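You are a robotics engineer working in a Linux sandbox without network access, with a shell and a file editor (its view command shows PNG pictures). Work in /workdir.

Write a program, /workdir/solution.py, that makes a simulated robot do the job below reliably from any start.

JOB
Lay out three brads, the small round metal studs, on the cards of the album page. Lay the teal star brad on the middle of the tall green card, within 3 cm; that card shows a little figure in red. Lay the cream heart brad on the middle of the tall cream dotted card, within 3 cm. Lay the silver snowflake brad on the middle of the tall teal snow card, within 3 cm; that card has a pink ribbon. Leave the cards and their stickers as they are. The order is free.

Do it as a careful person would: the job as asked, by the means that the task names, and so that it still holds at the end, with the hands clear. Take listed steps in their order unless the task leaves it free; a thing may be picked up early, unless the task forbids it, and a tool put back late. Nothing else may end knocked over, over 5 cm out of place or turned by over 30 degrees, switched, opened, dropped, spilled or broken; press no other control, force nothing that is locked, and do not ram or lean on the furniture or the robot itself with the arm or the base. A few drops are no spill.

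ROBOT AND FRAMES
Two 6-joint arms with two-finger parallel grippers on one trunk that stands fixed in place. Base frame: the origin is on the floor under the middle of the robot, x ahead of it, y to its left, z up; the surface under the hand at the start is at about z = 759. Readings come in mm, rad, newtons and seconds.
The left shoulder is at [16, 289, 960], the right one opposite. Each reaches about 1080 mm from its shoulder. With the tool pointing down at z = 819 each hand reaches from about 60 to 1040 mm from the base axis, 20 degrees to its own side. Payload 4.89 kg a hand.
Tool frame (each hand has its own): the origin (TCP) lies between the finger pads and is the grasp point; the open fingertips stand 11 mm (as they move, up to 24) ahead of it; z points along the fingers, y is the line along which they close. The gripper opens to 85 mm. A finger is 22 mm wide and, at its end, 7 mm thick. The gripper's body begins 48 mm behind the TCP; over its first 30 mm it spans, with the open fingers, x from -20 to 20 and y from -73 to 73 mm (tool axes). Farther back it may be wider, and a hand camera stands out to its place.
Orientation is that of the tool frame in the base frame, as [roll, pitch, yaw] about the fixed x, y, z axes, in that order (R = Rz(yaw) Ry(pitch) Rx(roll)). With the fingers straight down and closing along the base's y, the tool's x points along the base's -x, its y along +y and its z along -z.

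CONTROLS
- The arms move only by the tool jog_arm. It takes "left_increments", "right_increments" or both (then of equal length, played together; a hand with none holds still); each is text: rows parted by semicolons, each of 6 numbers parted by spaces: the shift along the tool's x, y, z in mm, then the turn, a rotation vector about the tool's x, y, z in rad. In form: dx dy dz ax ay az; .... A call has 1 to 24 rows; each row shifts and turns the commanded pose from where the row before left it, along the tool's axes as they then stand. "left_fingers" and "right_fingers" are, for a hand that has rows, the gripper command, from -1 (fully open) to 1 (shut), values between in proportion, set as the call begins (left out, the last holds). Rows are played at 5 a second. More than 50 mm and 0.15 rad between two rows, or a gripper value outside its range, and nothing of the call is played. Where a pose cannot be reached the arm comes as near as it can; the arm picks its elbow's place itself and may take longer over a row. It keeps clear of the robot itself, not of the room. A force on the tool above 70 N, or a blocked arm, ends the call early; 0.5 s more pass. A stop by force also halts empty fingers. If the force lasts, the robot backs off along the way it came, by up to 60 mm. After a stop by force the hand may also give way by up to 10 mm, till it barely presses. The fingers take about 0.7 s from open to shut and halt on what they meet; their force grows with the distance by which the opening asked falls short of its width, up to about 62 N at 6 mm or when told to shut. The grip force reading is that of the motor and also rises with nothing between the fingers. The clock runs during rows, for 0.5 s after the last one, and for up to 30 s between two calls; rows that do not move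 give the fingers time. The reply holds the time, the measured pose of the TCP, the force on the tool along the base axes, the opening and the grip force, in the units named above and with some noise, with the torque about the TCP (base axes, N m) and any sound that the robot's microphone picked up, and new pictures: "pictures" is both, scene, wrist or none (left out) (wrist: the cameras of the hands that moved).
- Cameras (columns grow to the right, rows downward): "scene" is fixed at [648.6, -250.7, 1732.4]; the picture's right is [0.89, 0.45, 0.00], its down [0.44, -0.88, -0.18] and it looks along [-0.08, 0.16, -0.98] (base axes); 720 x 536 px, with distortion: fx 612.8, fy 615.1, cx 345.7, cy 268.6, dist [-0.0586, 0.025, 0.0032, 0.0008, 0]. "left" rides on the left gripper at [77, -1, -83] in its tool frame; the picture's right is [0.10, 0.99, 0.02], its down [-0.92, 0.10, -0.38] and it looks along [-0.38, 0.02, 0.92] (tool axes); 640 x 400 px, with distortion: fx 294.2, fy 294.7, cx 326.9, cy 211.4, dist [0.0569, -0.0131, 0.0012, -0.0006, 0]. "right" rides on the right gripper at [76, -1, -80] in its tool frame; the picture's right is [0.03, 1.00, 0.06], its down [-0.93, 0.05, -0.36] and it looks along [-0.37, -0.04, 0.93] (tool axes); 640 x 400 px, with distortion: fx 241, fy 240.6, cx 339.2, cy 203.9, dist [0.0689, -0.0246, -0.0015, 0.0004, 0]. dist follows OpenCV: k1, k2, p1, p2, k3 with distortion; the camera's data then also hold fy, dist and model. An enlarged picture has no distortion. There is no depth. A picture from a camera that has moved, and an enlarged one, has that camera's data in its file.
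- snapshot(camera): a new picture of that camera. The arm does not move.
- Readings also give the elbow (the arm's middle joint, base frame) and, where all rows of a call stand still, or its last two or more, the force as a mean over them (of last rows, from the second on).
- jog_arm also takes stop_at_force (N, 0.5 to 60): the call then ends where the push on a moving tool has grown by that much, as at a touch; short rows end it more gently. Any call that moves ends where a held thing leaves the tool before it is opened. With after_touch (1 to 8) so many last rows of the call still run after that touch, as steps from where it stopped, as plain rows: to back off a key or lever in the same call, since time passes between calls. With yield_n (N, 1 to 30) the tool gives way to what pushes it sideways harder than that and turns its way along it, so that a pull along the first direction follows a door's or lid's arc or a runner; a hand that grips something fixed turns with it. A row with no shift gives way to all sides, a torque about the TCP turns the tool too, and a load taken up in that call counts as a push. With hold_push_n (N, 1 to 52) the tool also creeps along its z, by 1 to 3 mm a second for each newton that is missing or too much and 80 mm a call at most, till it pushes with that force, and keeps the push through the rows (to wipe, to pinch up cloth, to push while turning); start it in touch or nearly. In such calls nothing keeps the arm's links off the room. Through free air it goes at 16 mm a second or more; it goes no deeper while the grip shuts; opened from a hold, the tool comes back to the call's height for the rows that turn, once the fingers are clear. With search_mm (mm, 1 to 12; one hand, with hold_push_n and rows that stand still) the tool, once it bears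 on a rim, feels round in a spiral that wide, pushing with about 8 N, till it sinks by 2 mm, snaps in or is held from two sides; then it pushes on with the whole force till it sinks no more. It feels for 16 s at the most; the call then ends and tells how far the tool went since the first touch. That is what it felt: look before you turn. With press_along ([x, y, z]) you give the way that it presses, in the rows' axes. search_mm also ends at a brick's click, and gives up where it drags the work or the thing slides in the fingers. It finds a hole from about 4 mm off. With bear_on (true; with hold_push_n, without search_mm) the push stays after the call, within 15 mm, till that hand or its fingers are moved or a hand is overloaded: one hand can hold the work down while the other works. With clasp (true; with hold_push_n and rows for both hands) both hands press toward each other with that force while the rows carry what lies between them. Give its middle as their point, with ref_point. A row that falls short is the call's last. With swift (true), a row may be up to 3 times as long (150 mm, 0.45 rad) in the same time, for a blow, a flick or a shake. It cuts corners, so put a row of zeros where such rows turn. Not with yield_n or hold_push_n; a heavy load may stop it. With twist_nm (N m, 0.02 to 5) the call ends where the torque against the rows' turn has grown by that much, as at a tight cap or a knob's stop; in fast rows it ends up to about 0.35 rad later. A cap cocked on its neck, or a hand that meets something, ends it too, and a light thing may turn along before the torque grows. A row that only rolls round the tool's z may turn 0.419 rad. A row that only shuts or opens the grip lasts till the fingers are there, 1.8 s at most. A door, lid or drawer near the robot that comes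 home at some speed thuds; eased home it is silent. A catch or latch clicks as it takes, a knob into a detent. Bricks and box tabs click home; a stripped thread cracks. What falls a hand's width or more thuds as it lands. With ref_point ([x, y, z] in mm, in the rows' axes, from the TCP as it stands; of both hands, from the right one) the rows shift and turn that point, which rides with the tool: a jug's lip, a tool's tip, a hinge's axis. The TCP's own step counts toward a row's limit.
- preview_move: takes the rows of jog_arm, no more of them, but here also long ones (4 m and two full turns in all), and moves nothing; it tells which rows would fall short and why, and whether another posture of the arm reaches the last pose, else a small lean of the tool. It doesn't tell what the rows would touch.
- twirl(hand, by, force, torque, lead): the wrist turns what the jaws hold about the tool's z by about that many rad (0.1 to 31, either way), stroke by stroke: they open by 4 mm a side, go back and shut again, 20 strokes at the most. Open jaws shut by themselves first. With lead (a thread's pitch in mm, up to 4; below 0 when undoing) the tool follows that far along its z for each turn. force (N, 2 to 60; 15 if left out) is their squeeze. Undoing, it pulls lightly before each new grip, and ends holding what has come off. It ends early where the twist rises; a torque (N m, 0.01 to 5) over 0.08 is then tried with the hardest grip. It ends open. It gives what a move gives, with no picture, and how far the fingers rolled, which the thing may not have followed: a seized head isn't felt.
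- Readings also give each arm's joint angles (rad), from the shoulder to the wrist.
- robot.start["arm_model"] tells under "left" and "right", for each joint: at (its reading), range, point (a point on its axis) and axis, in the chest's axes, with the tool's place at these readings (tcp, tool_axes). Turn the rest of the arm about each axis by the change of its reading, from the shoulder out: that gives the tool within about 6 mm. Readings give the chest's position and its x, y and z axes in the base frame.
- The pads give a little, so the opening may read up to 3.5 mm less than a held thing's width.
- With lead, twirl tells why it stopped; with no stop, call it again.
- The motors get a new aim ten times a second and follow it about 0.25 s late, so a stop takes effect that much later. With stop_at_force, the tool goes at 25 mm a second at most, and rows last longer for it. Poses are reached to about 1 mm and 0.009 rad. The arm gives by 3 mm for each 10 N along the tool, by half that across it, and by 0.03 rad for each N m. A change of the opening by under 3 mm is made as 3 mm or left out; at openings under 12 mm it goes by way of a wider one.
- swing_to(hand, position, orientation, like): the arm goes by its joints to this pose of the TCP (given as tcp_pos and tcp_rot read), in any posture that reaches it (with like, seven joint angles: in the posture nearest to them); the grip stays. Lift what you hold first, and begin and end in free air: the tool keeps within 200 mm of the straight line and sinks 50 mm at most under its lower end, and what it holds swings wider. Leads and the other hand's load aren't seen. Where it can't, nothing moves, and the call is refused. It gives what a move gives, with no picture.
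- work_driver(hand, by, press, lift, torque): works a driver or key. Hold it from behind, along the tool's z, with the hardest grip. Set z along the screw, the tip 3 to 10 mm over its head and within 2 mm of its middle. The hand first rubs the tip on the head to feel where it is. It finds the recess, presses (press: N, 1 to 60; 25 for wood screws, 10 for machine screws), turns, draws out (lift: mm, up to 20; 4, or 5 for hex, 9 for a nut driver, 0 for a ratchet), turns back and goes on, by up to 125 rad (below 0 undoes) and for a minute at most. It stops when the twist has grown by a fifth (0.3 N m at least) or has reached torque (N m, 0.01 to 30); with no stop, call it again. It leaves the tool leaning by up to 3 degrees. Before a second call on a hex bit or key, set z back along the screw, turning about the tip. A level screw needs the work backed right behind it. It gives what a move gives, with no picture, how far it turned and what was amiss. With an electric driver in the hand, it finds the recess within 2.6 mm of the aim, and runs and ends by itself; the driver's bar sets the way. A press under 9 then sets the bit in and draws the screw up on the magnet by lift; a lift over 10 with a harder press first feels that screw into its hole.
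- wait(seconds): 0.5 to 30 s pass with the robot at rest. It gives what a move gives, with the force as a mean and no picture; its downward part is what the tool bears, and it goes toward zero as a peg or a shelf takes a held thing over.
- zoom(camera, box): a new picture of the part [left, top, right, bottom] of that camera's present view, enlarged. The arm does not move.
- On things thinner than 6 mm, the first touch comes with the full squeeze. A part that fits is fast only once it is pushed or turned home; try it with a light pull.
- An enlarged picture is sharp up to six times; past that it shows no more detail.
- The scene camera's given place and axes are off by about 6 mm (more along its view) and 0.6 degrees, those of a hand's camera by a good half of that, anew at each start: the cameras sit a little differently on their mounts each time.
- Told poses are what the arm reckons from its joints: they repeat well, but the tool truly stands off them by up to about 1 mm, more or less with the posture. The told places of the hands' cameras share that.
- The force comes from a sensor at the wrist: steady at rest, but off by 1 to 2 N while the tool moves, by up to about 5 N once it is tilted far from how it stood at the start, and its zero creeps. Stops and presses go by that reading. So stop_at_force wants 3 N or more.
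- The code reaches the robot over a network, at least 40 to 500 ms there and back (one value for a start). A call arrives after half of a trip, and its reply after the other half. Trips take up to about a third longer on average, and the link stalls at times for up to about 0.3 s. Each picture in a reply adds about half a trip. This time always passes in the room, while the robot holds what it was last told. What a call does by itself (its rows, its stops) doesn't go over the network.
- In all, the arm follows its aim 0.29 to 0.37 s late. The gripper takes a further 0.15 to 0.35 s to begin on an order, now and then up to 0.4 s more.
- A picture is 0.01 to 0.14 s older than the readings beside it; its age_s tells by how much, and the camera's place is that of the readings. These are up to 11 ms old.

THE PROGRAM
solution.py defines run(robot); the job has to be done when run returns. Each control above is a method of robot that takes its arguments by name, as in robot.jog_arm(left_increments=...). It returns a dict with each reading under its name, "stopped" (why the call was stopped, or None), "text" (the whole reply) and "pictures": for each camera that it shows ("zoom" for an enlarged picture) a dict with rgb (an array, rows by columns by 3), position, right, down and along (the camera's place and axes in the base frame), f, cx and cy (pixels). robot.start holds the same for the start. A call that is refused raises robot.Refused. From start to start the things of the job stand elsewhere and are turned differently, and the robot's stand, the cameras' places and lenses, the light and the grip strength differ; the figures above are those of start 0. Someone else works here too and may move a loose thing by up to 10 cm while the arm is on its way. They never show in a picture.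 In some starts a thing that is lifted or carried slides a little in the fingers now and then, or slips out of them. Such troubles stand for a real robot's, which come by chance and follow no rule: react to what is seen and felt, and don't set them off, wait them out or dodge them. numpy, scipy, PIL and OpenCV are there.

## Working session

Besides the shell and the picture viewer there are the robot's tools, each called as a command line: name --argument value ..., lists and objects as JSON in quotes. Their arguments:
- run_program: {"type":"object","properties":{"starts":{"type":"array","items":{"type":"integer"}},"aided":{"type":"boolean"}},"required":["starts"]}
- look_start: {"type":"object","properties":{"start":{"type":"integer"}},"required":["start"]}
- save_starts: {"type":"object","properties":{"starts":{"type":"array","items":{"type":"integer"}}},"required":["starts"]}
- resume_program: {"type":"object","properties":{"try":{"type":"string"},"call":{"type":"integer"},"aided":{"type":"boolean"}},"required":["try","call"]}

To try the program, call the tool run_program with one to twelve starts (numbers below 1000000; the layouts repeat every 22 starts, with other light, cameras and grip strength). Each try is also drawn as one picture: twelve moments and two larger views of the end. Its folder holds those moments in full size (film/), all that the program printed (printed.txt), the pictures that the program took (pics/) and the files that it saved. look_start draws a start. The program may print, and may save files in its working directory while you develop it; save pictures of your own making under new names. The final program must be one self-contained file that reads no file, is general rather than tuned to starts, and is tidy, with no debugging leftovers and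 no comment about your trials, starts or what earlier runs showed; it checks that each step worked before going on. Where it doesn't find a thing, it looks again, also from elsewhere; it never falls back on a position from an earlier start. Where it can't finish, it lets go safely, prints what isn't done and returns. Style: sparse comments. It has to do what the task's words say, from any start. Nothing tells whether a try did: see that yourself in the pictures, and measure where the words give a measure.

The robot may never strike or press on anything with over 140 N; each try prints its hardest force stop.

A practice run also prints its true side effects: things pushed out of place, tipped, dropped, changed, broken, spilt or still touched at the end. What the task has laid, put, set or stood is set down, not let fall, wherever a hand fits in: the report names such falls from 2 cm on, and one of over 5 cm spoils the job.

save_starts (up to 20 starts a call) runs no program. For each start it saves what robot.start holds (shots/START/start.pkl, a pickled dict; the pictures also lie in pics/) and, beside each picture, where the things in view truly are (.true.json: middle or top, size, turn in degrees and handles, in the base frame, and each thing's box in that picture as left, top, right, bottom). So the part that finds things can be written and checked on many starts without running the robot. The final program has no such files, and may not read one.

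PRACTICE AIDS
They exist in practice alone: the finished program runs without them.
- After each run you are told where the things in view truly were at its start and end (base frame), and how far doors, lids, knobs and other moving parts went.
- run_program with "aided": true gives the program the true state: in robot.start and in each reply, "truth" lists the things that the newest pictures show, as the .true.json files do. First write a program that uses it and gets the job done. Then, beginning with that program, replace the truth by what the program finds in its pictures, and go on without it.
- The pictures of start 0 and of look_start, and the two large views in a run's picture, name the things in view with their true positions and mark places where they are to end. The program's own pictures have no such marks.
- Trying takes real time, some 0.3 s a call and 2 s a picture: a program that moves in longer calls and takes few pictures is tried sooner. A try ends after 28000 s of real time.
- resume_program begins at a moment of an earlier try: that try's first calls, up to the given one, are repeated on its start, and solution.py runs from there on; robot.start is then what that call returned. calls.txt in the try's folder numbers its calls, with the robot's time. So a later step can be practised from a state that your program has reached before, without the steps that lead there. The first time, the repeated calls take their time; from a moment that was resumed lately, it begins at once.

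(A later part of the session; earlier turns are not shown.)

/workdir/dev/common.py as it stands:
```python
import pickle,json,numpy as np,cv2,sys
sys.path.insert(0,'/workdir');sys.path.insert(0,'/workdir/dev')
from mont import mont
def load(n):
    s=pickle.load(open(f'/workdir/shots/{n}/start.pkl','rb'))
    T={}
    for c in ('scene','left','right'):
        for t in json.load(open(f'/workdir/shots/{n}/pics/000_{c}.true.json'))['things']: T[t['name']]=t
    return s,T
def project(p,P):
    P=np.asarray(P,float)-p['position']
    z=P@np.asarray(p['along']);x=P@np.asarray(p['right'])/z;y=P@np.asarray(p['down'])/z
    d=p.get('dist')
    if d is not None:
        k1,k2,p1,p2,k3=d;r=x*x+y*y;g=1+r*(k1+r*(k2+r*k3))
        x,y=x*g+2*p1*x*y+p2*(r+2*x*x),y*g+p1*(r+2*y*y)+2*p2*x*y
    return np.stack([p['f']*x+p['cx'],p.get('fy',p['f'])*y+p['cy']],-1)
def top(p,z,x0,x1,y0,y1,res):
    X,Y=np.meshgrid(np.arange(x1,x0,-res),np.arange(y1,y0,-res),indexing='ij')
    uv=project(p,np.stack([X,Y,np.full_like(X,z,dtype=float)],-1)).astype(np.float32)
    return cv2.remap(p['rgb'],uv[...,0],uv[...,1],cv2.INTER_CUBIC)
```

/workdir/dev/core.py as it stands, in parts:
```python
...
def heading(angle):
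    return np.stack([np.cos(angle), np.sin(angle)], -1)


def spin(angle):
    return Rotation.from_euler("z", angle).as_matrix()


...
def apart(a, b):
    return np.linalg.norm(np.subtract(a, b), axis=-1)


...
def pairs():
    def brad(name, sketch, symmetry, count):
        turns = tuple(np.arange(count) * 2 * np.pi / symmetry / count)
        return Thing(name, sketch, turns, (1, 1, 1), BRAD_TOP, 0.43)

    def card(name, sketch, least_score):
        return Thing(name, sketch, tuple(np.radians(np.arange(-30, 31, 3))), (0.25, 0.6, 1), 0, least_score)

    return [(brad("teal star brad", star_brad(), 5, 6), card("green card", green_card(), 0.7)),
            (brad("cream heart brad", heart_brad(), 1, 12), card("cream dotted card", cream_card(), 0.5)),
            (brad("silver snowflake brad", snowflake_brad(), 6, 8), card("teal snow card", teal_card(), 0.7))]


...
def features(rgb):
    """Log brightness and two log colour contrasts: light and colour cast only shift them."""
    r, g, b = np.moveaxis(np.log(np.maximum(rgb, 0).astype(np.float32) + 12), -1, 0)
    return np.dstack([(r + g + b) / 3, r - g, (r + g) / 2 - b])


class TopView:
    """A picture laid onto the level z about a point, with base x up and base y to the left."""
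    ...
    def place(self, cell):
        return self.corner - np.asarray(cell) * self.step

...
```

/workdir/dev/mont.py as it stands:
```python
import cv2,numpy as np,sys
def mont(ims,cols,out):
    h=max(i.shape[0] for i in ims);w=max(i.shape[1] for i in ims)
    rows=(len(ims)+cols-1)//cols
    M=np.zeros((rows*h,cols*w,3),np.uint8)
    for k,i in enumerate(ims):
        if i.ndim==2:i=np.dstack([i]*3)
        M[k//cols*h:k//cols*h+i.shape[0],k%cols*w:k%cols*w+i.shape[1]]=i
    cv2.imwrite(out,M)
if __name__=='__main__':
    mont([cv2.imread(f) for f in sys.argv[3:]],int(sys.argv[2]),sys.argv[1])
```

```bash
cd /workdir && cat > dev/data.py <<'E'
import pickle,glob,cv2,numpy as np,sys
sys.path.insert(0,'/workdir/dev')
from mont import mont
def unpack(p):
    q=dict(p);q['rgb']=cv2.imdecode(p['rgb'],1);return q
def logs(pat='runs/00[68]_start*'):
    for d in sorted(glob.glob('/workdir/'+pat)):
        try: L=pickle.load(open(d+'/log.pkl','rb'))
        except Exception: continue
        yield d.split('/')[-1],L
def pictures(pat='runs/00[68]_start*'):
    for d,L in logs(pat):
        seen=set()
        for e in L:
            if e['kind']=='spot' and e['pic'].get('n') not in seen:
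                seen.add(e['pic'].get('n'));yield d,e,unpack(e['pic'])
E
cat > dev/v1.py <<'E'
from data import *
import core
ims=[]
cnt={}
for d,e,p in pictures('runs/008*'):
    if e['name']!='silver snowflake brad' or p['cam']=='scene':continue
    t=e['truth']['silver snowflake brad']['centre']
    if core.apart(t[:2],e['xy'])>40: continue
    cnt[d]=cnt.get(d,0)+1
    if cnt[d]>4: continue
    v=core.TopView(p,t[:2],t[2]+2,30,0.25)
    im=np.uint8(np.clip(v.rgb,0,255))[...,::-1].copy()
    cv2.putText(im,f"{d[9:]} {p['n']} {e['found'][0]:.2f}",(2,12),0,0.45,(0,0,255))
    ims.append(im)
mont(ims,6,'/tmp/a.png');print(len(ims))
E
cd dev && python v1.py
```

```text
24
```

View /tmp/a.png

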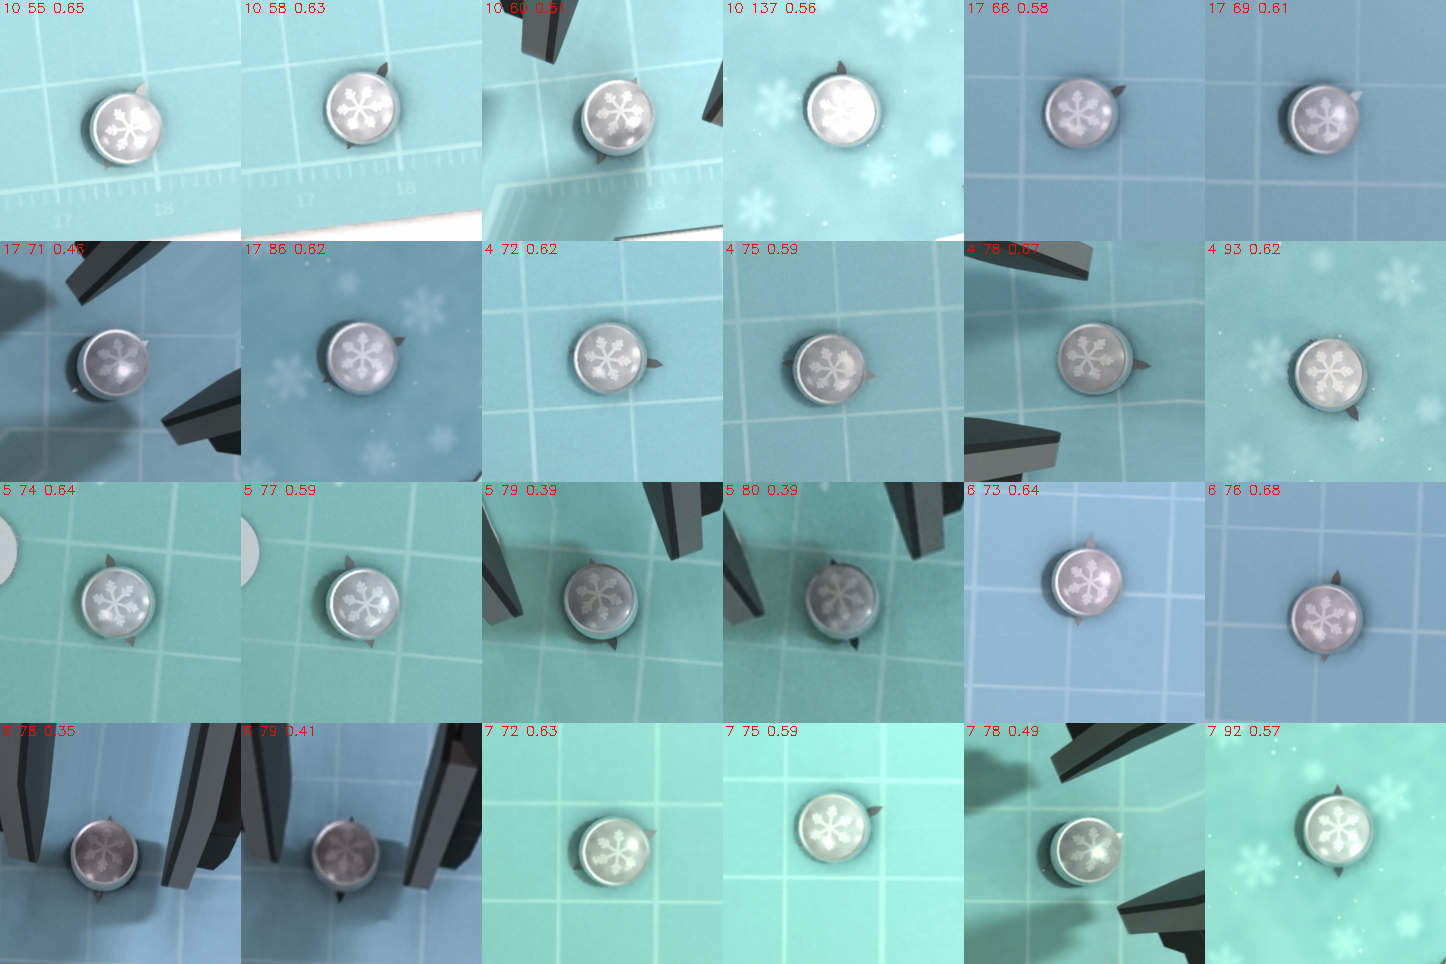

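```bash
cd /workdir && cat > dev/v1.py <<'E'
from data import *
import core
ims=[];ims2=[]
cnt={}
for d,e,p in pictures('runs/008*'):
    if not e['name'].endswith('brad'):continue
    if p['cam']=='scene':
        cnt[d]=cnt.get(d,0)+1
        if cnt[d]==1:
            v=core.TopView(p,e['xy'],e['level'],150,0.8)
            im=np.uint8(np.clip(v.rgb*v.seen[...,None],0,255))[...,::-1].copy()
            cv2.putText(im,f"{d[9:]} {p['n']} {p['rgb'].shape}",(2,12),0,0.45,(0,0,255))
            ims2.append(im)
        continue
    if 'snow' in e['name']:continue
    t=e['truth'][e['name']]['centre']
    if core.apart(t[:2],e['xy'])>40: continue
    k=d+e['name']
    cnt[k]=cnt.get(k,0)+1
    if cnt[k] not in (2,3,4): continue
    v=core.TopView(p,t[:2],t[2]+2,22,0.25)
    im=np.uint8(np.clip(v.rgb,0,255))[...,::-1].copy()
    cv2.putText(im,f"{d[9:]} {p['n']} {e['found'][0]:.2f}",(2,12),0,0.45,(0,0,255))
    ims.append(im)
mont(ims,9,'/tmp/a.png');mont(ims2,4,'/tmp/b.png');print(len(ims))
E
cd dev && python v1.py
```

```text
48
```

View /tmp/a.png

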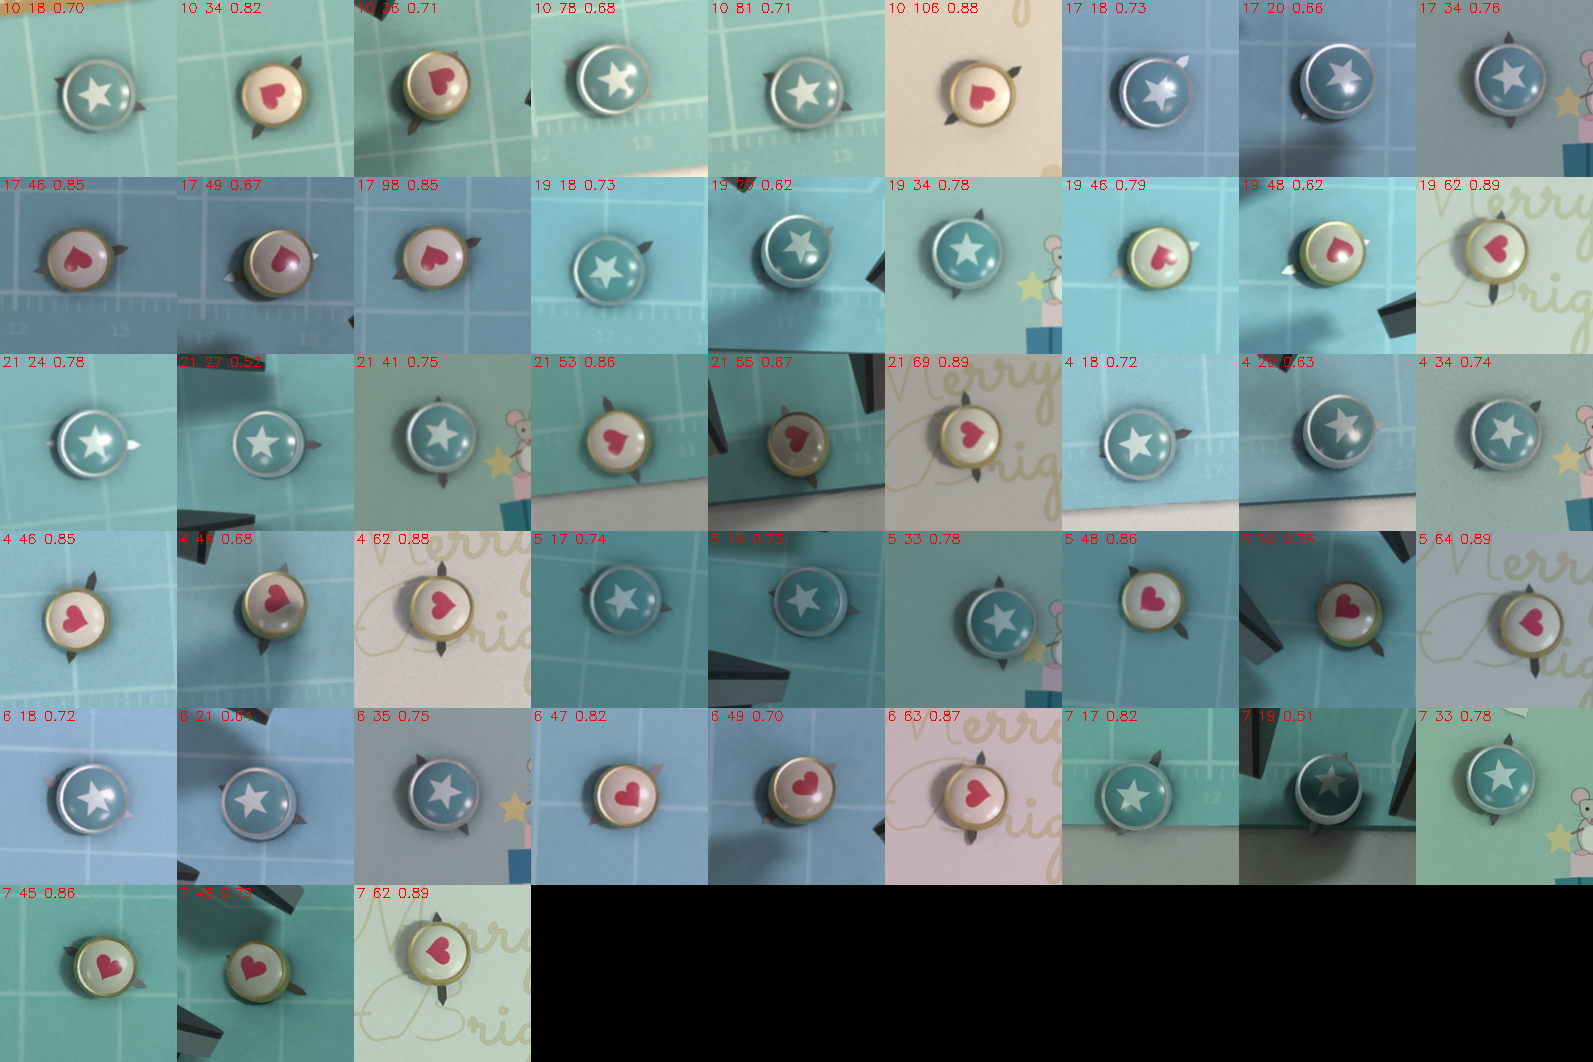

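View /tmp/b.png

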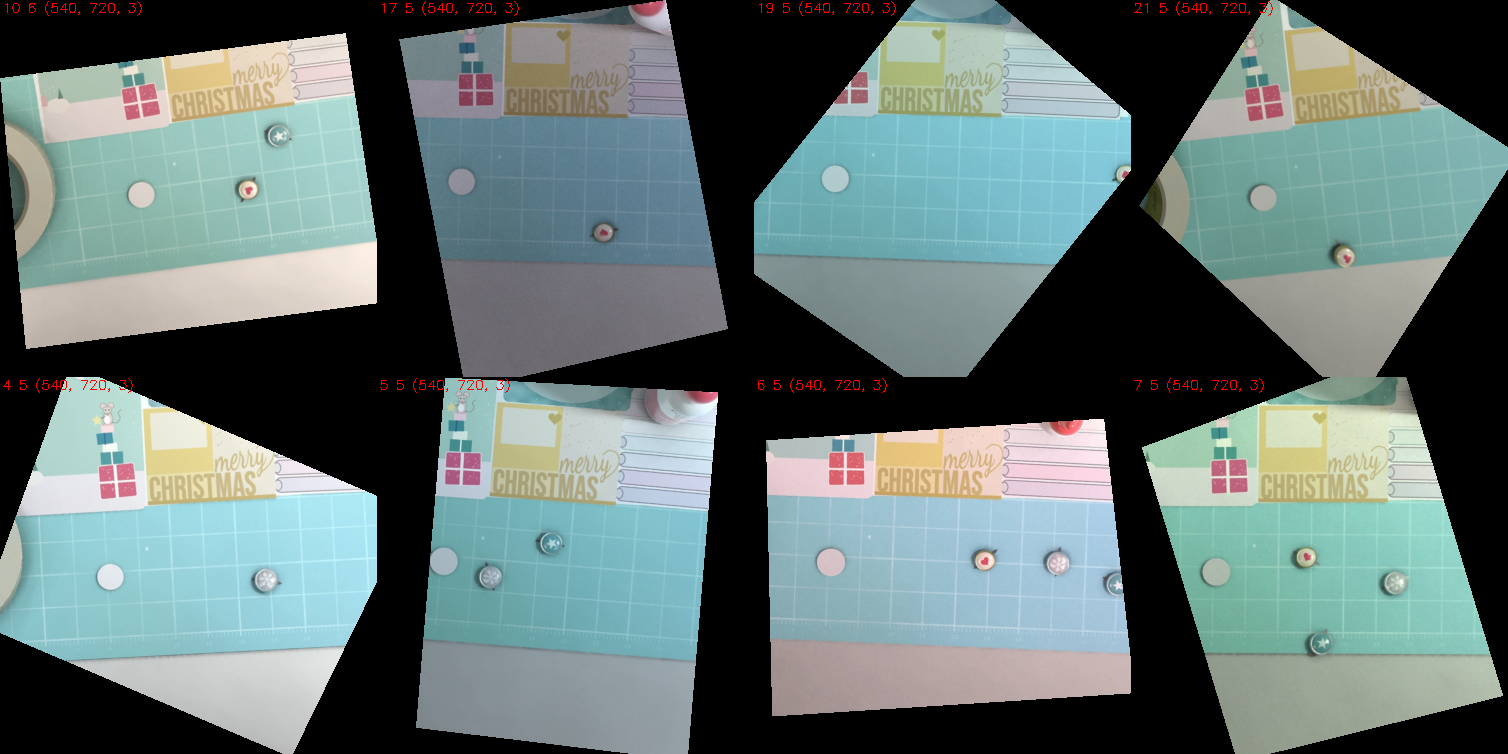

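```bash
cd /workdir && cat > dev/t_rim.py <<'E'
from data import *
import core,time
from core import *
def field(view,eps=0.04):
    f=cv2.GaussianBlur(view.features,(0,0),0.7)
    g=(cv2.Sobel(f,-1,1,0)+1j*cv2.Sobel(f,-1,0,1))/(8*view.step)
    t=np.dstack([(g*g).sum(2).real,(g*g).sum(2).imag,(abs(g)**2).sum(2)]).astype(np.float32)
    t=cv2.GaussianBlur(t,(0,0),1.0)
    return t[...,:2]/(t[...,2:]+eps**2)
def rim(F,step,R,w=0.5):
    n=int((R+2)/step);y,x=np.mgrid[-n:n+1,-n:n+1]*step
    k=np.exp(-0.5*((np.hypot(x,y)-R)/w)**2);k/=k.sum();a=2*np.arctan2(y,x)
    return cv2.filter2D(F[...,0],-1,k*np.cos(a))+cv2.filter2D(F[...,1],-1,k*np.sin(a))
if __name__=='__main__':
  res={}
  Rs=[7,7.5,8,8.5,9,9.5]
  for d,e,p in pictures():
    for name,t in e['truth'].items():
        if not(name.endswith('brad') or 'foam' in name):continue
        c=t['centre']
        if apart(c[:2],e['xy'])>np.min(e['half'])*.75 or not e['name'].endswith('brad'):continue
        v=TopView(p,c[:2],e['level']+3,30 if p['cam']!='scene' else 45,0.4)
        F=field(v)
        m=apart(v.xy,c[:2])<(12 if p['cam']!='scene' else 25)
        kind='scene' if p['cam']=='scene' else ('low' if p['position'][2]-e['level']<170 else 'high')
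        res.setdefault((name,kind),[]).append([rim(F,0.4,R)[m].max() for R in Rs])
  np.set_printoptions(precision=2,suppress=True)
  for k in sorted(res):
    a=np.array(res[k]);print(k,len(a),'min',a.min(0),'med',np.median(a,0),'max',a.max(0))
E
cd dev && python t_rim.py
```

```text
('cream heart brad', 'high') 36 min [0.91 0.87 0.78 0.71 0.67 0.59] med [0.95 0.95 0.9  0.83 0.79 0.72] max [0.96 0.96 0.93 0.89 0.86 0.82]
('cream heart brad', 'low') 13 min [0.89 0.87 0.83 0.75 0.7  0.64] med [0.93 0.94 0.9  0.81 0.79 0.69] max [0.95 0.96 0.94 0.9  0.82 0.8 ]
('cream heart brad', 'scene') 13 min [0.46 0.47 0.47 0.45 0.41 0.41] med [0.94 0.94 0.9  0.83 0.79 0.75] max [0.96 0.96 0.94 0.88 0.82 0.82]
('silver snowflake brad', 'high') 35 min [0.57 0.69 0.78 0.8  0.76 0.69] med [0.66 0.8  0.9  0.92 0.89 0.83] max [0.73 0.84 0.92 0.94 0.93 0.89]
('silver snowflake brad', 'low') 16 min [0.42 0.38 0.35 0.38 0.38 0.38] med [0.55 0.65 0.79 0.87 0.85 0.8 ] max [0.7  0.83 0.89 0.93 0.92 0.9 ]
('silver snowflake brad', 'scene') 16 min [0.55 0.58 0.75 0.84 0.85 0.76] med [0.64 0.75 0.86 0.91 0.88 0.79] max [0.71 0.83 0.9  0.92 0.89 0.84]
('teal star brad', 'high') 34 min [0.75 0.85 0.88 0.85 0.77 0.72] med [0.81 0.89 0.91 0.89 0.84 0.8 ] max [0.93 0.95 0.95 0.93 0.88 0.86]
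('teal star brad', 'low') 11 min [0.48 0.51 0.51 0.51 0.5  0.48] med [0.81 0.9  0.93 0.91 0.86 0.81] max [0.91 0.94 0.95 0.94 0.92 0.87]
('teal star brad', 'scene') 15 min [0.81 0.86 0.88 0.85 0.78 0.71] med [0.87 0.92 0.92 0.89 0.82 0.77] max [0.91 0.94 0.94 0.91 0.86 0.82]
('white foam dot', 'high') 8 min [0.32 0.34 0.37 0.4  0.44 0.5 ] med [0.33 0.35 0.38 0.41 0.45 0.52] max [0.35 0.37 0.4  0.44 0.5  0.62]
('white foam dot', 'low') 5 min [0.27 0.29 0.3  0.3  0.26 0.24] med [0.31 0.32 0.32 0.32 0.3  0.25] max [0.36 0.37 0.39 0.42 0.5  0.78]
('white foam dot', 'scene') 17 min [0.32 0.34 0.36 0.39 0.43 0.47] med [0.34 0.36 0.38 0.42 0.47 0.66] max [0.37 0.4  0.43 0.47 0.63 0.86]
```

```bash
cd /workdir && cat > dev/t_rim2.py <<'E'
from t_rim import *
from multiprocessing import Pool
cv2.setNumThreads(1)
def job(a):
    d,e,p=a;out=[]
    if np.ndim(e['half']):return out
    v=TopView(p,e['xy'],e['level']+3,e['half'],0.4);F=field(v)*v.seen[...,None]
    S=np.maximum(rim(F,0.4,7.4),rim(F,0.4,8.4))
    kind='scene' if p['cam']=='scene' else ('low' if p['position'][2]-e['level']<170 else 'high')
    peaks=np.argwhere((S>0.55)&(S==cv2.dilate(S,np.ones((31,31)))))
    tol=25 if kind=='scene' else 13
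    hit=set()
    def crop(xy,txt):
        im=np.uint8(np.clip(TopView(p,xy,e['level']+3,16,0.25).rgb,0,255))[...,::-1].copy()
        cv2.putText(im,txt,(2,12),0,0.4,(0,0,255));return im
    for c in peaks:
        xy=v.place(c)
        nm=[k for k,t in e['truth'].items() if k.endswith('brad') and apart(t['centre'][:2],xy)<tol]
        hit|=set(nm)
        out.append(('T' if nm else 'F',S[tuple(c)],crop(xy,f"{d[9:]} {p['n']} {kind[0]} {S[tuple(c)]:.2f}")))
    for k,t in e['truth'].items():
        if k.endswith('brad') and k not in hit and apart(t['centre'][:2],e['xy'])<e['half']*.7:
            out.append(('M',0,crop(t['centre'][:2],f"{d[9:]} {p['n']} {kind[0]} miss")))
    return out
if __name__=='__main__':
    R=sum(Pool().map(job,list(pictures())),[])
    T=sorted([r for r in R if r[0]!='F'],key=lambda r:r[1]);Fa=sorted([r for r in R if r[0]=='F'],key=lambda r:-r[1])
    print(len(T),len(Fa),np.round([r[1] for r in T[:40]],2),np.round([r[1] for r in Fa[:100:3]],2))
    mont([r[2] for r in T[:24]+Fa[:48]],12,'/tmp/a.png')
E
cd dev && nproc && time python t_rim2.py
```

```text
2
264 453 [0.   0.   0.56 0.58 0.58 0.59 0.61 0.62 0.63 0.64 0.66 0.69 0.7  0.7
 0.71 0.71 0.71 0.71 0.72 0.72 0.73 0.73 0.74 0.74 0.75 0.75 0.77 0.78
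 0.78 0.79 0.79 0.8  0.8  0.8  0.81 0.81 0.81 0.81 0.81 0.82] [0.85 0.78 0.77 0.69 0.69 0.68 0.68 0.67 0.67 0.67 0.67 0.67 0.67 0.67
 0.66 0.66 0.66 0.66 0.66 0.66 0.66 0.66 0.66 0.66 0.66 0.66 0.65 0.65
 0.65 0.65 0.65 0.65 0.65 0.65]
real	0m20.531s
user	0m35.142s
sys	0m2.309s
```

View /tmp/a.png

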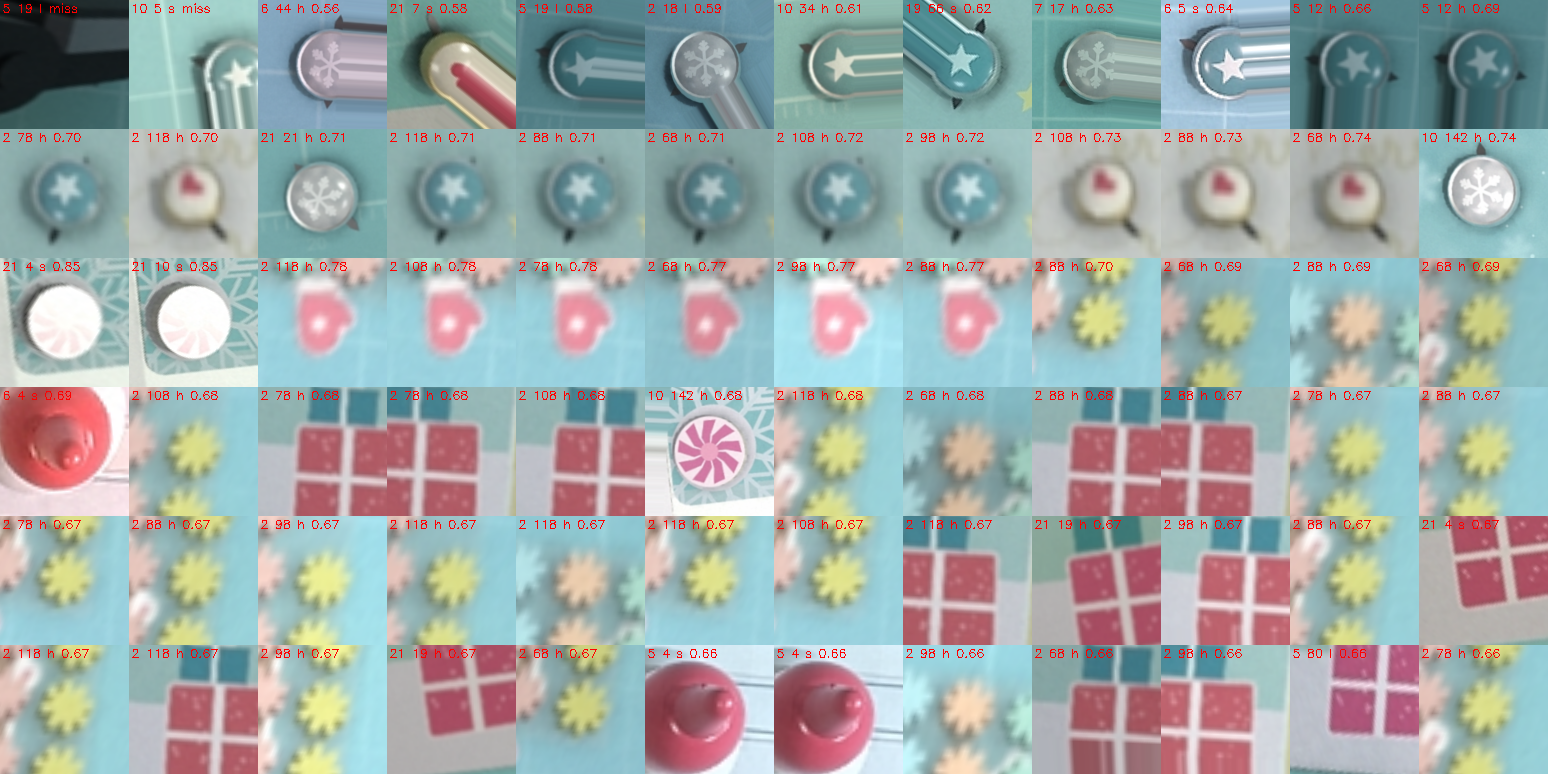

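```bash
cd /workdir && cat > dev/t_cand.py <<'E'
# collects candidate patches
from t_rim import *
from multiprocessing import Pool
cv2.setNumThreads(1)
def job(a):
    d,e,p=a;out=[]
    if np.ndim(e['half']):return out
    v=TopView(p,e['xy'],e['level']+3,e['half'],0.4);F=field(v)*v.seen[...,None]
    S=np.maximum(rim(F,0.4,7.4),rim(F,0.4,8.4))
    S[cv2.erode(np.uint8(v.seen),np.ones((41,41)),borderValue=0)==0]=0
    h=p['position'][2]-e['level']
    kind='scene' if p['cam']=='scene' else ('low' if h<170 else 'high' if h<380 else 'far')
    peaks=np.argwhere((S>0.6)&(S==cv2.dilate(S,np.ones((31,31)))))
    tol=25 if kind=='scene' else 13
    for c in peaks:
        xy=v.place(c)
        nm=[k for k,t in e['truth'].items() if k.endswith('brad') and apart(t['centre'][:2],xy)<tol]
        out.append(dict(name=nm[0] if nm else None,rim=float(S[tuple(c)]),kind=kind,id=f"{d[9:]} {p['n']}",rgb=TopView(p,xy,e['level']+3,12,0.3).rgb,way=(xy-p['position'][:2])/h))
    return out
if __name__=='__main__':
    R=sum(Pool().map(job,list(pictures(sys.argv[1]))),[])
    pickle.dump(R,open(sys.argv[2],'wb'));print(len(R))
E
cat > dev/t_pat.py <<'E'
from t_rim import *
R=pickle.load(open('/tmp/cand.pkl','rb'))
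step=0.3
def shapes():
    star=[np.tile([4.7,1.9],5)[:,None]*heading(np.arange(10)*np.pi/5)]
    t=np.linspace(0,2*np.pi,60)
    up=13*np.cos(t)-5*np.cos(2*t)-2*np.cos(3*t)-np.cos(4*t)
    heart=[0.21*np.c_[16*np.sin(t)**3,up+1]]
    half=np.array([(0,0.35),(2.8,0.35),(4.2,1.4),(4.7,0.7),(5.5,0.8),(5.9,0.2)])
    snow=[np.r_[half,half[::-1]*[1,-1]]@spin(k*np.pi/3)[:2,:2] for k in range(6)]
    return {'teal star brad':(star,1,5,8),'cream heart brad':(heart,-1,1,18),'silver snowflake brad':(snow,1,6,10)}
def contrast(L,s1,s2,eps):
    d=cv2.GaussianBlur(L,(0,0),0.7)-cv2.GaussianBlur(L,(0,0),s1/step)
    return d/np.sqrt(cv2.GaussianBlur(d*d,(0,0),s2/step)+eps**2)
def models(s1,s2,r):
    M={}
    n=int(r/step);N=2*n+1+20
    y,x=np.mgrid[-n:n+1,-n:n+1]*step;mask=np.float32(np.hypot(x,y)<=r)
    for k,(polys,sg,sym,cnt) in shapes().items():
        M[k]=[]
        for a in np.arange(cnt)*2*np.pi/sym/cnt:
            im=np.zeros((N*5,N*5),np.float32)
            for P in polys: cv2.fillPoly(im,[np.int32(np.round(16*((N*5-1)/2+P@spin(a)[:2,:2]*5/step)))],float(sg),shift=4)
            im=cv2.resize(im,(N,N),interpolation=cv2.INTER_AREA)
            M[k].append(contrast(im,s1,s2,0.1)[10:-10,10:-10].copy())
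    return M,mask
def scores(c,M,mask,s1,s2,eps):
    L=contrast(features(c['rgb'])[...,0],s1,s2,eps);m=L.shape[0]//2;n=mask.shape[0]//2+8
    L=L[m-n:m+n+1,m-n:m+n+1].copy()
    return {k:max(cv2.matchTemplate(L,t,cv2.TM_CCOEFF_NORMED,mask=mask).max() for t in M[k]) for k in M}
if __name__=='__main__':
  np.set_printoptions(precision=2,suppress=True,linewidth=160)
  for s1,s2,eps,r in eval(sys.argv[1]):
    M,mask=models(s1,s2,r);print(s1,s2,eps,r)
    for c in R:c['s']=scores(c,M,mask,s1,s2,eps)
    ims=[]
    for k in M:
        T=sorted([c for c in R if c['name']==k and c['kind']!='far'],key=lambda c:c['s'][k])
        O=sorted([c for c in R if c['name'] and c['name']!=k],key=lambda c:-c['s'][k])
        F=sorted([c for c in R if not c['name']],key=lambda c:-c['s'][k])
        F2=[c for c in F if c['rim']>0.7]
        print(' ',k[:12],len(T),np.array([c['s'][k] for c in T[:5]]),'med %.2f'%T[len(T)//2]['s'][k],'other',np.array([c['s'][k] for c in O[:2]]),'false',np.array([c['s'][k] for c in F[:3]]),np.array([c['s'][k] for c in F2[:3]]))
        for c in T[:5]+O[:1]+F[:4]+F2[:1]:
            im=cv2.resize(np.uint8(np.clip(c['rgb'],0,255))[...,::-1],(130,130));cv2.putText(im,f"{c['id']} {c['kind'][0]}",(2,12),0,0.4,(0,0,255));cv2.putText(im,f"{c['rim']:.2f} {c['s'][k]:.2f}",(2,126),0,0.4,(0,0,255));ims.append(im)
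    mont(ims,11,'/tmp/a.png')
E
cd dev && python t_cand.py 'runs/00[68]_start*' /tmp/cand.pkl && time python t_pat.py "[(1.0,1.0,0.005,6),(2,1,0.005,6),(1.4,1.5,0.005,6),(1.4,1.0,0.01,5.5)]"
```

```text
575
1.0 1.0 0.005 6
  teal star br 75 [0.67 0.67 0.68 0.68 0.68] med 0.80 other [0.43 0.33] false [0.4  0.39 0.39] [0.37 0.34 0.34]
  cream heart  85 [0.64 0.64 0.64 0.64 0.68] med 0.83 other [0.36 0.35] false [0.41 0.41 0.4 ] [0.32 0.3  0.28]
  silver snowf 75 [0.21 0.26 0.33 0.39 0.46] med 0.79 other [0.39 0.38] false [0.48 0.48 0.47] [0.32 0.32 0.17]
2 1 0.005 6
  teal star br 75 [0.7  0.7  0.71 0.71 0.72] med 0.84 other [0.54 0.44] false [0.51 0.51 0.51] [0.48 0.48 0.47]
  cream heart  85 [0.76 0.77 0.78 0.8  0.8 ] med 0.93 other [0.57 0.57] false [0.62 0.6  0.59] [0.43 0.42 0.4 ]
  silver snowf 75 [0.21 0.25 0.31 0.35 0.44] med 0.77 other [0.41 0.4 ] false [0.49 0.49 0.48] [0.26 0.26 0.18]
1.4 1.5 0.005 6
  teal star br 75 [0.67 0.68 0.68 0.69 0.69] med 0.82 other [0.47 0.37] false [0.41 0.41 0.41] [0.4  0.4  0.39]
  cream heart  85 [0.65 0.71 0.71 0.71 0.71] med 0.87 other [0.39 0.39] false [0.51 0.48 0.47] [0.32 0.32 0.32]
  silver snowf 75 [0.2  0.25 0.31 0.37 0.47] med 0.80 other [0.41 0.41] false [0.5 0.5 0.5] [0.28 0.27 0.17]
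1.4 1.0 0.01 5.5
  teal star br 75 [0.71 0.72 0.72 0.72 0.72] med 0.86 other [0.51 0.43] false [0.48 0.48 0.47] [0.48 0.46 0.45]
  cream heart  85 [0.73 0.73 0.73 0.75 0.75] med 0.91 other [0.46 0.44] false [0.53 0.53 0.51] [0.36 0.36 0.36]
  silver snowf 75 [0.22 0.28 0.35 0.39 0.5 ] med 0.85 other [0.42 0.42] false [0.53 0.53 0.53] [0.36 0.35 0.19]
real	1m33.409s
user	1m33.451s
sys	0m0.060s
```

View /tmp/a.png

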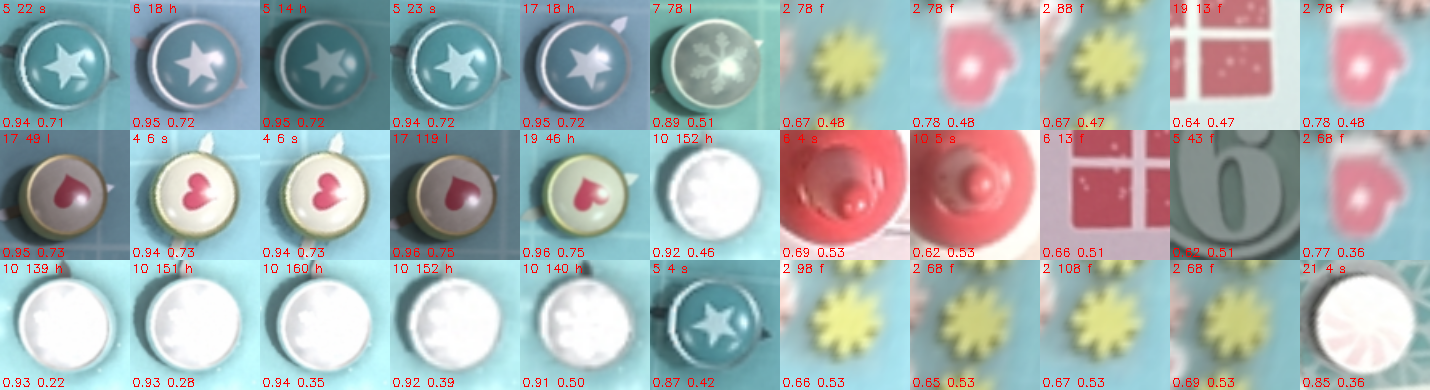

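```bash
cd /workdir && awk '/spot 60 /,/spot 7[0-9] /' runs/008_start10/log.txt | cut -c1-190 | head -22; echo; awk '/spot 18 /,/spot 3[0-9] /' runs/008_start10/log.txt | cut -c1-190 | head -18;  echo; awk '/spot 49 /,/spot 6[0-9] /' runs/008_start17/log.txt | cut -c1-190 | head -14
```

```text
  spot 60 right silver snowflake brad 0.51 [ 596.  -142.8] err [-2.  -2.8]
61 111.2 right 16 [598.3, -141.0, 775.7] [3.14, -0.002, 2.789] [0.3, 0.0, 1.1] 31.6 0.2 stopped in row 15 (right hand): the force on the tool changed by as mu
62 112.2 right 3 [598.2, -140.9, 775.7] [3.14, -0.002, 2.789] [0.4, -0.3, 0.9] 31.6 0.2 stopped in row 3 (right hand): the force on the tool changed by as muc
63 113.1 right 1 [598.3, -140.8, 776.6] [3.14, -0.003, 2.789] [0.1, -0.1, 0.4] 31.6 0.0 
64 115.0 right 4 [598.3, -140.7, 776.6] [3.14, -0.003, 2.789] [-0.2, -0.3, 0.3] 18.0 31.1 
   TRUTH silver snowflake brad [599.0, -141.0, 786.0] -24.0 0
65 116.7 right 5 [599.2, -141.7, 806.9] [3.14, -0.003, 2.789] [0.8, 0.3, -0.7] 18.0 30.9 
   TRUTH silver snowflake brad [905.0, -38.0, 833.0] 0.0 8
   TRUTH pink ribbon sticker [972.0, -67.0, 754.0] -83.0 0
66 123.1 right 24 [902.1, -39.8, 853.9] [-3.117, 0.131, -2.737] [-0.1, 0.5, 0.1] 17.6 31.0 
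   TRUTH silver snowflake brad [905.0, -38.0, 756.0] 7.0 4
   TRUTH pink ribbon sticker [963.0, 4.0, 754.0] -83.0 0
67 124.2 right 3 [903.3, -39.9, 806.8] [-3.126, 0.097, -2.739] [0.2, -0.1, -0.3] 0.0 25.3 stopped in row 3 (right hand): the held thing left the tool; the comma
   TRUTH pink ribbon sticker [972.0, -67.0, 754.0] -83.0 0
68 126.1 right 6 [901.6, -40.4, 947.8] [-3.123, 0.183, -2.738] [-0.4, 1.0, -0.4] 0.0 25.4 
69 130.4 right 18 [319.5, -319.6, 1028.2] [-3.138, 0.002, -3.136] [0.1, 0.0, -0.6] 0.0 24.7 
70 133.5 left 12 [593.9, 22.3, 1119.5] [3.136, 0.197, 3.138] [-0.3, -0.4, -0.1] 85.2 0.1 
72 134.7 left 2 [593.8, 57.0, 1120.5] [-3.136, 0.199, -3.135] [-0.2, -0.5, 0.2] 85.2 0.0 
74 135.8 left 2 [594.0, 91.5, 1119.7] [3.139, 0.199, 3.138] [0.0, -1.8, 0.0] 85.2 0.0 
  relief 760.7 4204 127.02662594101788
  spot 76 left green card 0.91 [720. 143.] err [-5.  1.]

  spot 18 left teal star brad 0.70 [647.2  -8.6] err [-1.8 -4.6]
  prong [648.8  -4.8] 72 ERR [-0.2 -0.8] 0
   TRUTH teal star brad [578.0, -16.0, 755.0] 68.0 0
19 37.7 left 12 [649.3, -4.8, 801.2] [-3.133, 0.0, -2.351] [0.1, -0.2, 0.4] 32.4 0.1 
  spot 20 left teal star brad 0.19 [638.4  27.4] err [60.4 43.4]
  spot 21 left teal star brad 0.60 [575.2 -17.4] err [-2.8 -1.4]
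22 40.9 left 6 [650.1, -5.5, 948.4] [3.138, -0.002, -2.351] [-0.5, -0.8, -0.2] 32.4 0.1 
23 43.1 left 8 [593.4, 21.6, 1118.9] [3.142, 0.201, -3.138] [0.2, -1.2, -0.5] 84.8 0.1 
25 44.3 left 2 [593.8, 56.6, 1119.9] [3.142, 0.201, -3.138] [0.0, -0.9, -0.4] 84.8 0.0 
27 45.5 left 2 [594.1, 92.4, 1119.3] [-3.142, 0.201, 3.136] [0.0, -0.9, 0.0] 84.8 0.1 
  relief 760.1 4247 127.28600200118241
  spot 29 left cream dotted card 0.79 [872. 169.] err [-7.  1.]
30 49.6 left 14 [603.9, 8.8, 948.3] [-3.14, -0.002, 1.573] [-0.3, -0.1, -0.2] 31.6 0.0 
  spot 31 left cream heart brad 0.82 [608.   24.2] err [2.  3.2]

  spot 49 left cream heart brad 0.67 [504.6   3. ] err [-1.4  1. ]
50 108.8 left 16 [505.8, 2.6, 777.6] [-3.141, 0.0, 2.089] [0.7, -0.6, 1.0] 31.6 0.1 stopped in row 16 (left hand): the force on the tool changed by as muc
51 110.3 left 3 [505.8, 2.6, 777.6] [-3.141, 0.0, 2.089] [0.7, -0.5, 1.2] 31.6 0.0 stopped in row 3 (left hand): the force on the tool changed by as much
52 111.5 left 1 [505.8, 2.7, 779.3] [-3.141, 0.0, 2.089] [0.1, -0.5, 0.7] 31.6 0.1 
53 114.0 left 4 [505.8, 2.6, 779.4] [-3.141, 0.0, 2.089] [0.1, -0.6, 0.8] 15.2 87.1 
   TRUTH cream heart brad [507.0, 1.0, 787.0] 104.0 0
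54 116.0 left 5 [506.6, 2.2, 809.2] [-3.141, 0.0, 2.08] [0.1, 0.0, 0.8] 15.2 67.2 
   TRUTH cream heart brad [562.0, 25.0, 757.0] 115.0 0
55 118.1 left 19 [604.7, 44.2, 808.8] [-3.134, -0.005, 2.409] [0.0, -0.2, 0.9] 0.0 69.4 stopped in row 6 (left hand): the held thing left the tool; the comman
56 120.3 left 6 [604.5, 44.4, 951.1] [3.14, 0.002, 2.409] [0.6, -0.3, 0.2] 0.0 69.0 
57 123.7 left 12 [319.8, 319.4, 1031.4] [3.14, -0.004, -3.141] [1.1, 0.0, 0.2] 0.0 69.2 
58 126.9 right 11 [542.8, -5.8, 1122.1] [-3.14, 0.197, -3.136] [0.2, -0.2, 0.0] 85.2 0.0 
60 128.8 right 2 [543.8, 28.3, 1122.4] [-3.14, 0.197, 3.136] [0.2, -0.6, 0.0] 85.2 0.1 
62 130.8 right 2 [542.4, 65.0, 1123.5] [-3.142, 0.207, -3.138] [0.1, -0.7, 0.0] 85.2 0.1 
```

```bash
cd /workdir/dev && cat > /tmp/q.py <<'E'
from common import *
acc={}
for n in range(22):
    s,T=load(n);g=T['green mouse card'];c=T['cream dotted card']
    a=np.arctan2(c['centre'][1]-g['centre'][1],c['centre'][0]-g['centre'][0])-np.arctan2(7,156)
    Rm=np.array([[np.cos(a),np.sin(a)],[-np.sin(a),np.cos(a)]])
    for k,t in T.items():
        if 'centre' not in t: continue
        acc.setdefault(k,[]).append(np.r_[Rm@(np.array(t['centre'][:2])-g['centre'][:2]),t['centre'][2]-g['centre'][2],t['size']])
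for k,v in acc.items():
    v=np.array(v)
    if v[:,2].mean()+v[:,5].mean()/2>5: print(k,len(v),v[:,:2].min(0).round(),v[:,:2].max(0).round(),v[:,2].mean().round(),v[:,3:].mean(0).round())
E
PYTHONPATH=. python /tmp/q.py
```

```text
Traceback (most recent call last):
  File "/tmp/q.py", line 1, in <module>
    from common import *
  File "/workdir/dev/common.py", line 1, in <module>
    import pickle,json,numpy as np,cv2,sys
ModuleNotFoundError: No module named 'cv2'
```

View /workdir/runs/008_start5/pics/003_scene.png

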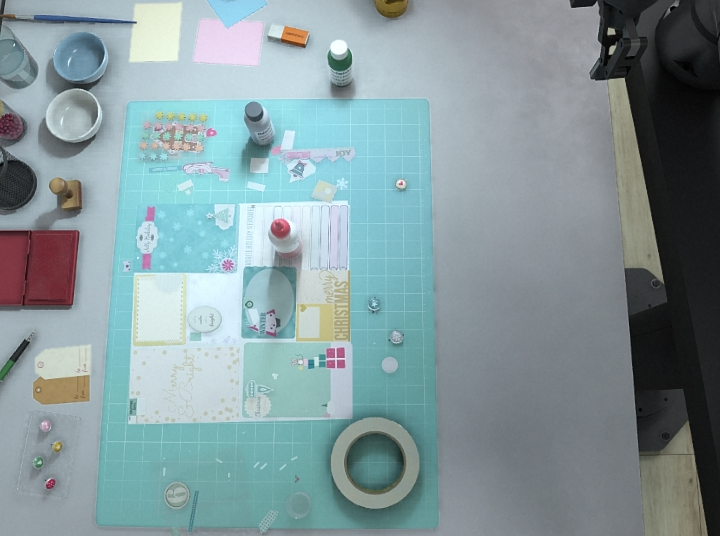

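```bash
cd /workdir/dev && cp /tmp/q.py q.py && python q.py
```

```text
Traceback (most recent call last):
  File "/workdir/dev/q.py", line 9, in <module>
    acc.setdefault(k,[]).append(np.r_[Rm@(np.array(t['centre'][:2])-g['centre'][:2]),t['centre'][2]-g['centre'][2],t['size']])
                                                                                                                   ~^^^^^^^^
KeyError: 'size'
```

```bash
cd /workdir/dev && python -c "
from common import *
s,T=load(0);print(T['green mouse card'])"
```

```text
{'name': 'green mouse card', 'centre': [696.0, -1.0, 762.0], 'size': [101.0, 150.0, 0.0], 'yaw': -96.0, 'tilt': 0, 'foot_top_z': [761.0, 762.0], 'box': [481, 253, 564, 334]}
```

```bash
cd /workdir/dev && sed -i "s/if 'centre' not in t: continue/if 'size' not in t or 'centre' not in t: continue/" q.py && python q.py
```

```text
red tip cap 10 [  13. -187.] [  14. -186.] 122.0 [12. 11. 18.]
masking tape roll 12 [-105.  108.] [-104.  110.] 9.0 [119. 119.  19.]
white paint cap 19 [-134. -491.] [ -46. -434.] 79.0 [24. 24. 15.]
dark grey cap 13 [  54. -358.] [  57. -357.] 81.0 [24. 24. 15.]
small frosted pot 16 [ -6. 162.] [ -4. 163.] 12.0 [31. 30. 26.]
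white glue bottle 1 [  14. -187.] [  14. -187.] 63.0 [ 38.  38. 126.]
green paint bottle 16 [-134. -471.] [ -46. -434.] 40.0 [35. 35. 85.]
yellow circle punch 5 [-152. -578.] [ -75. -520.] 24.0 [ 52. 128.  53.]
grey paint bottle 5 [  54. -358.] [  57. -357.] 42.0 [35. 35. 85.]
eraser 2 [ -27. -487.] [ -19. -471.] 3.0 [62. 22. 12.]
```

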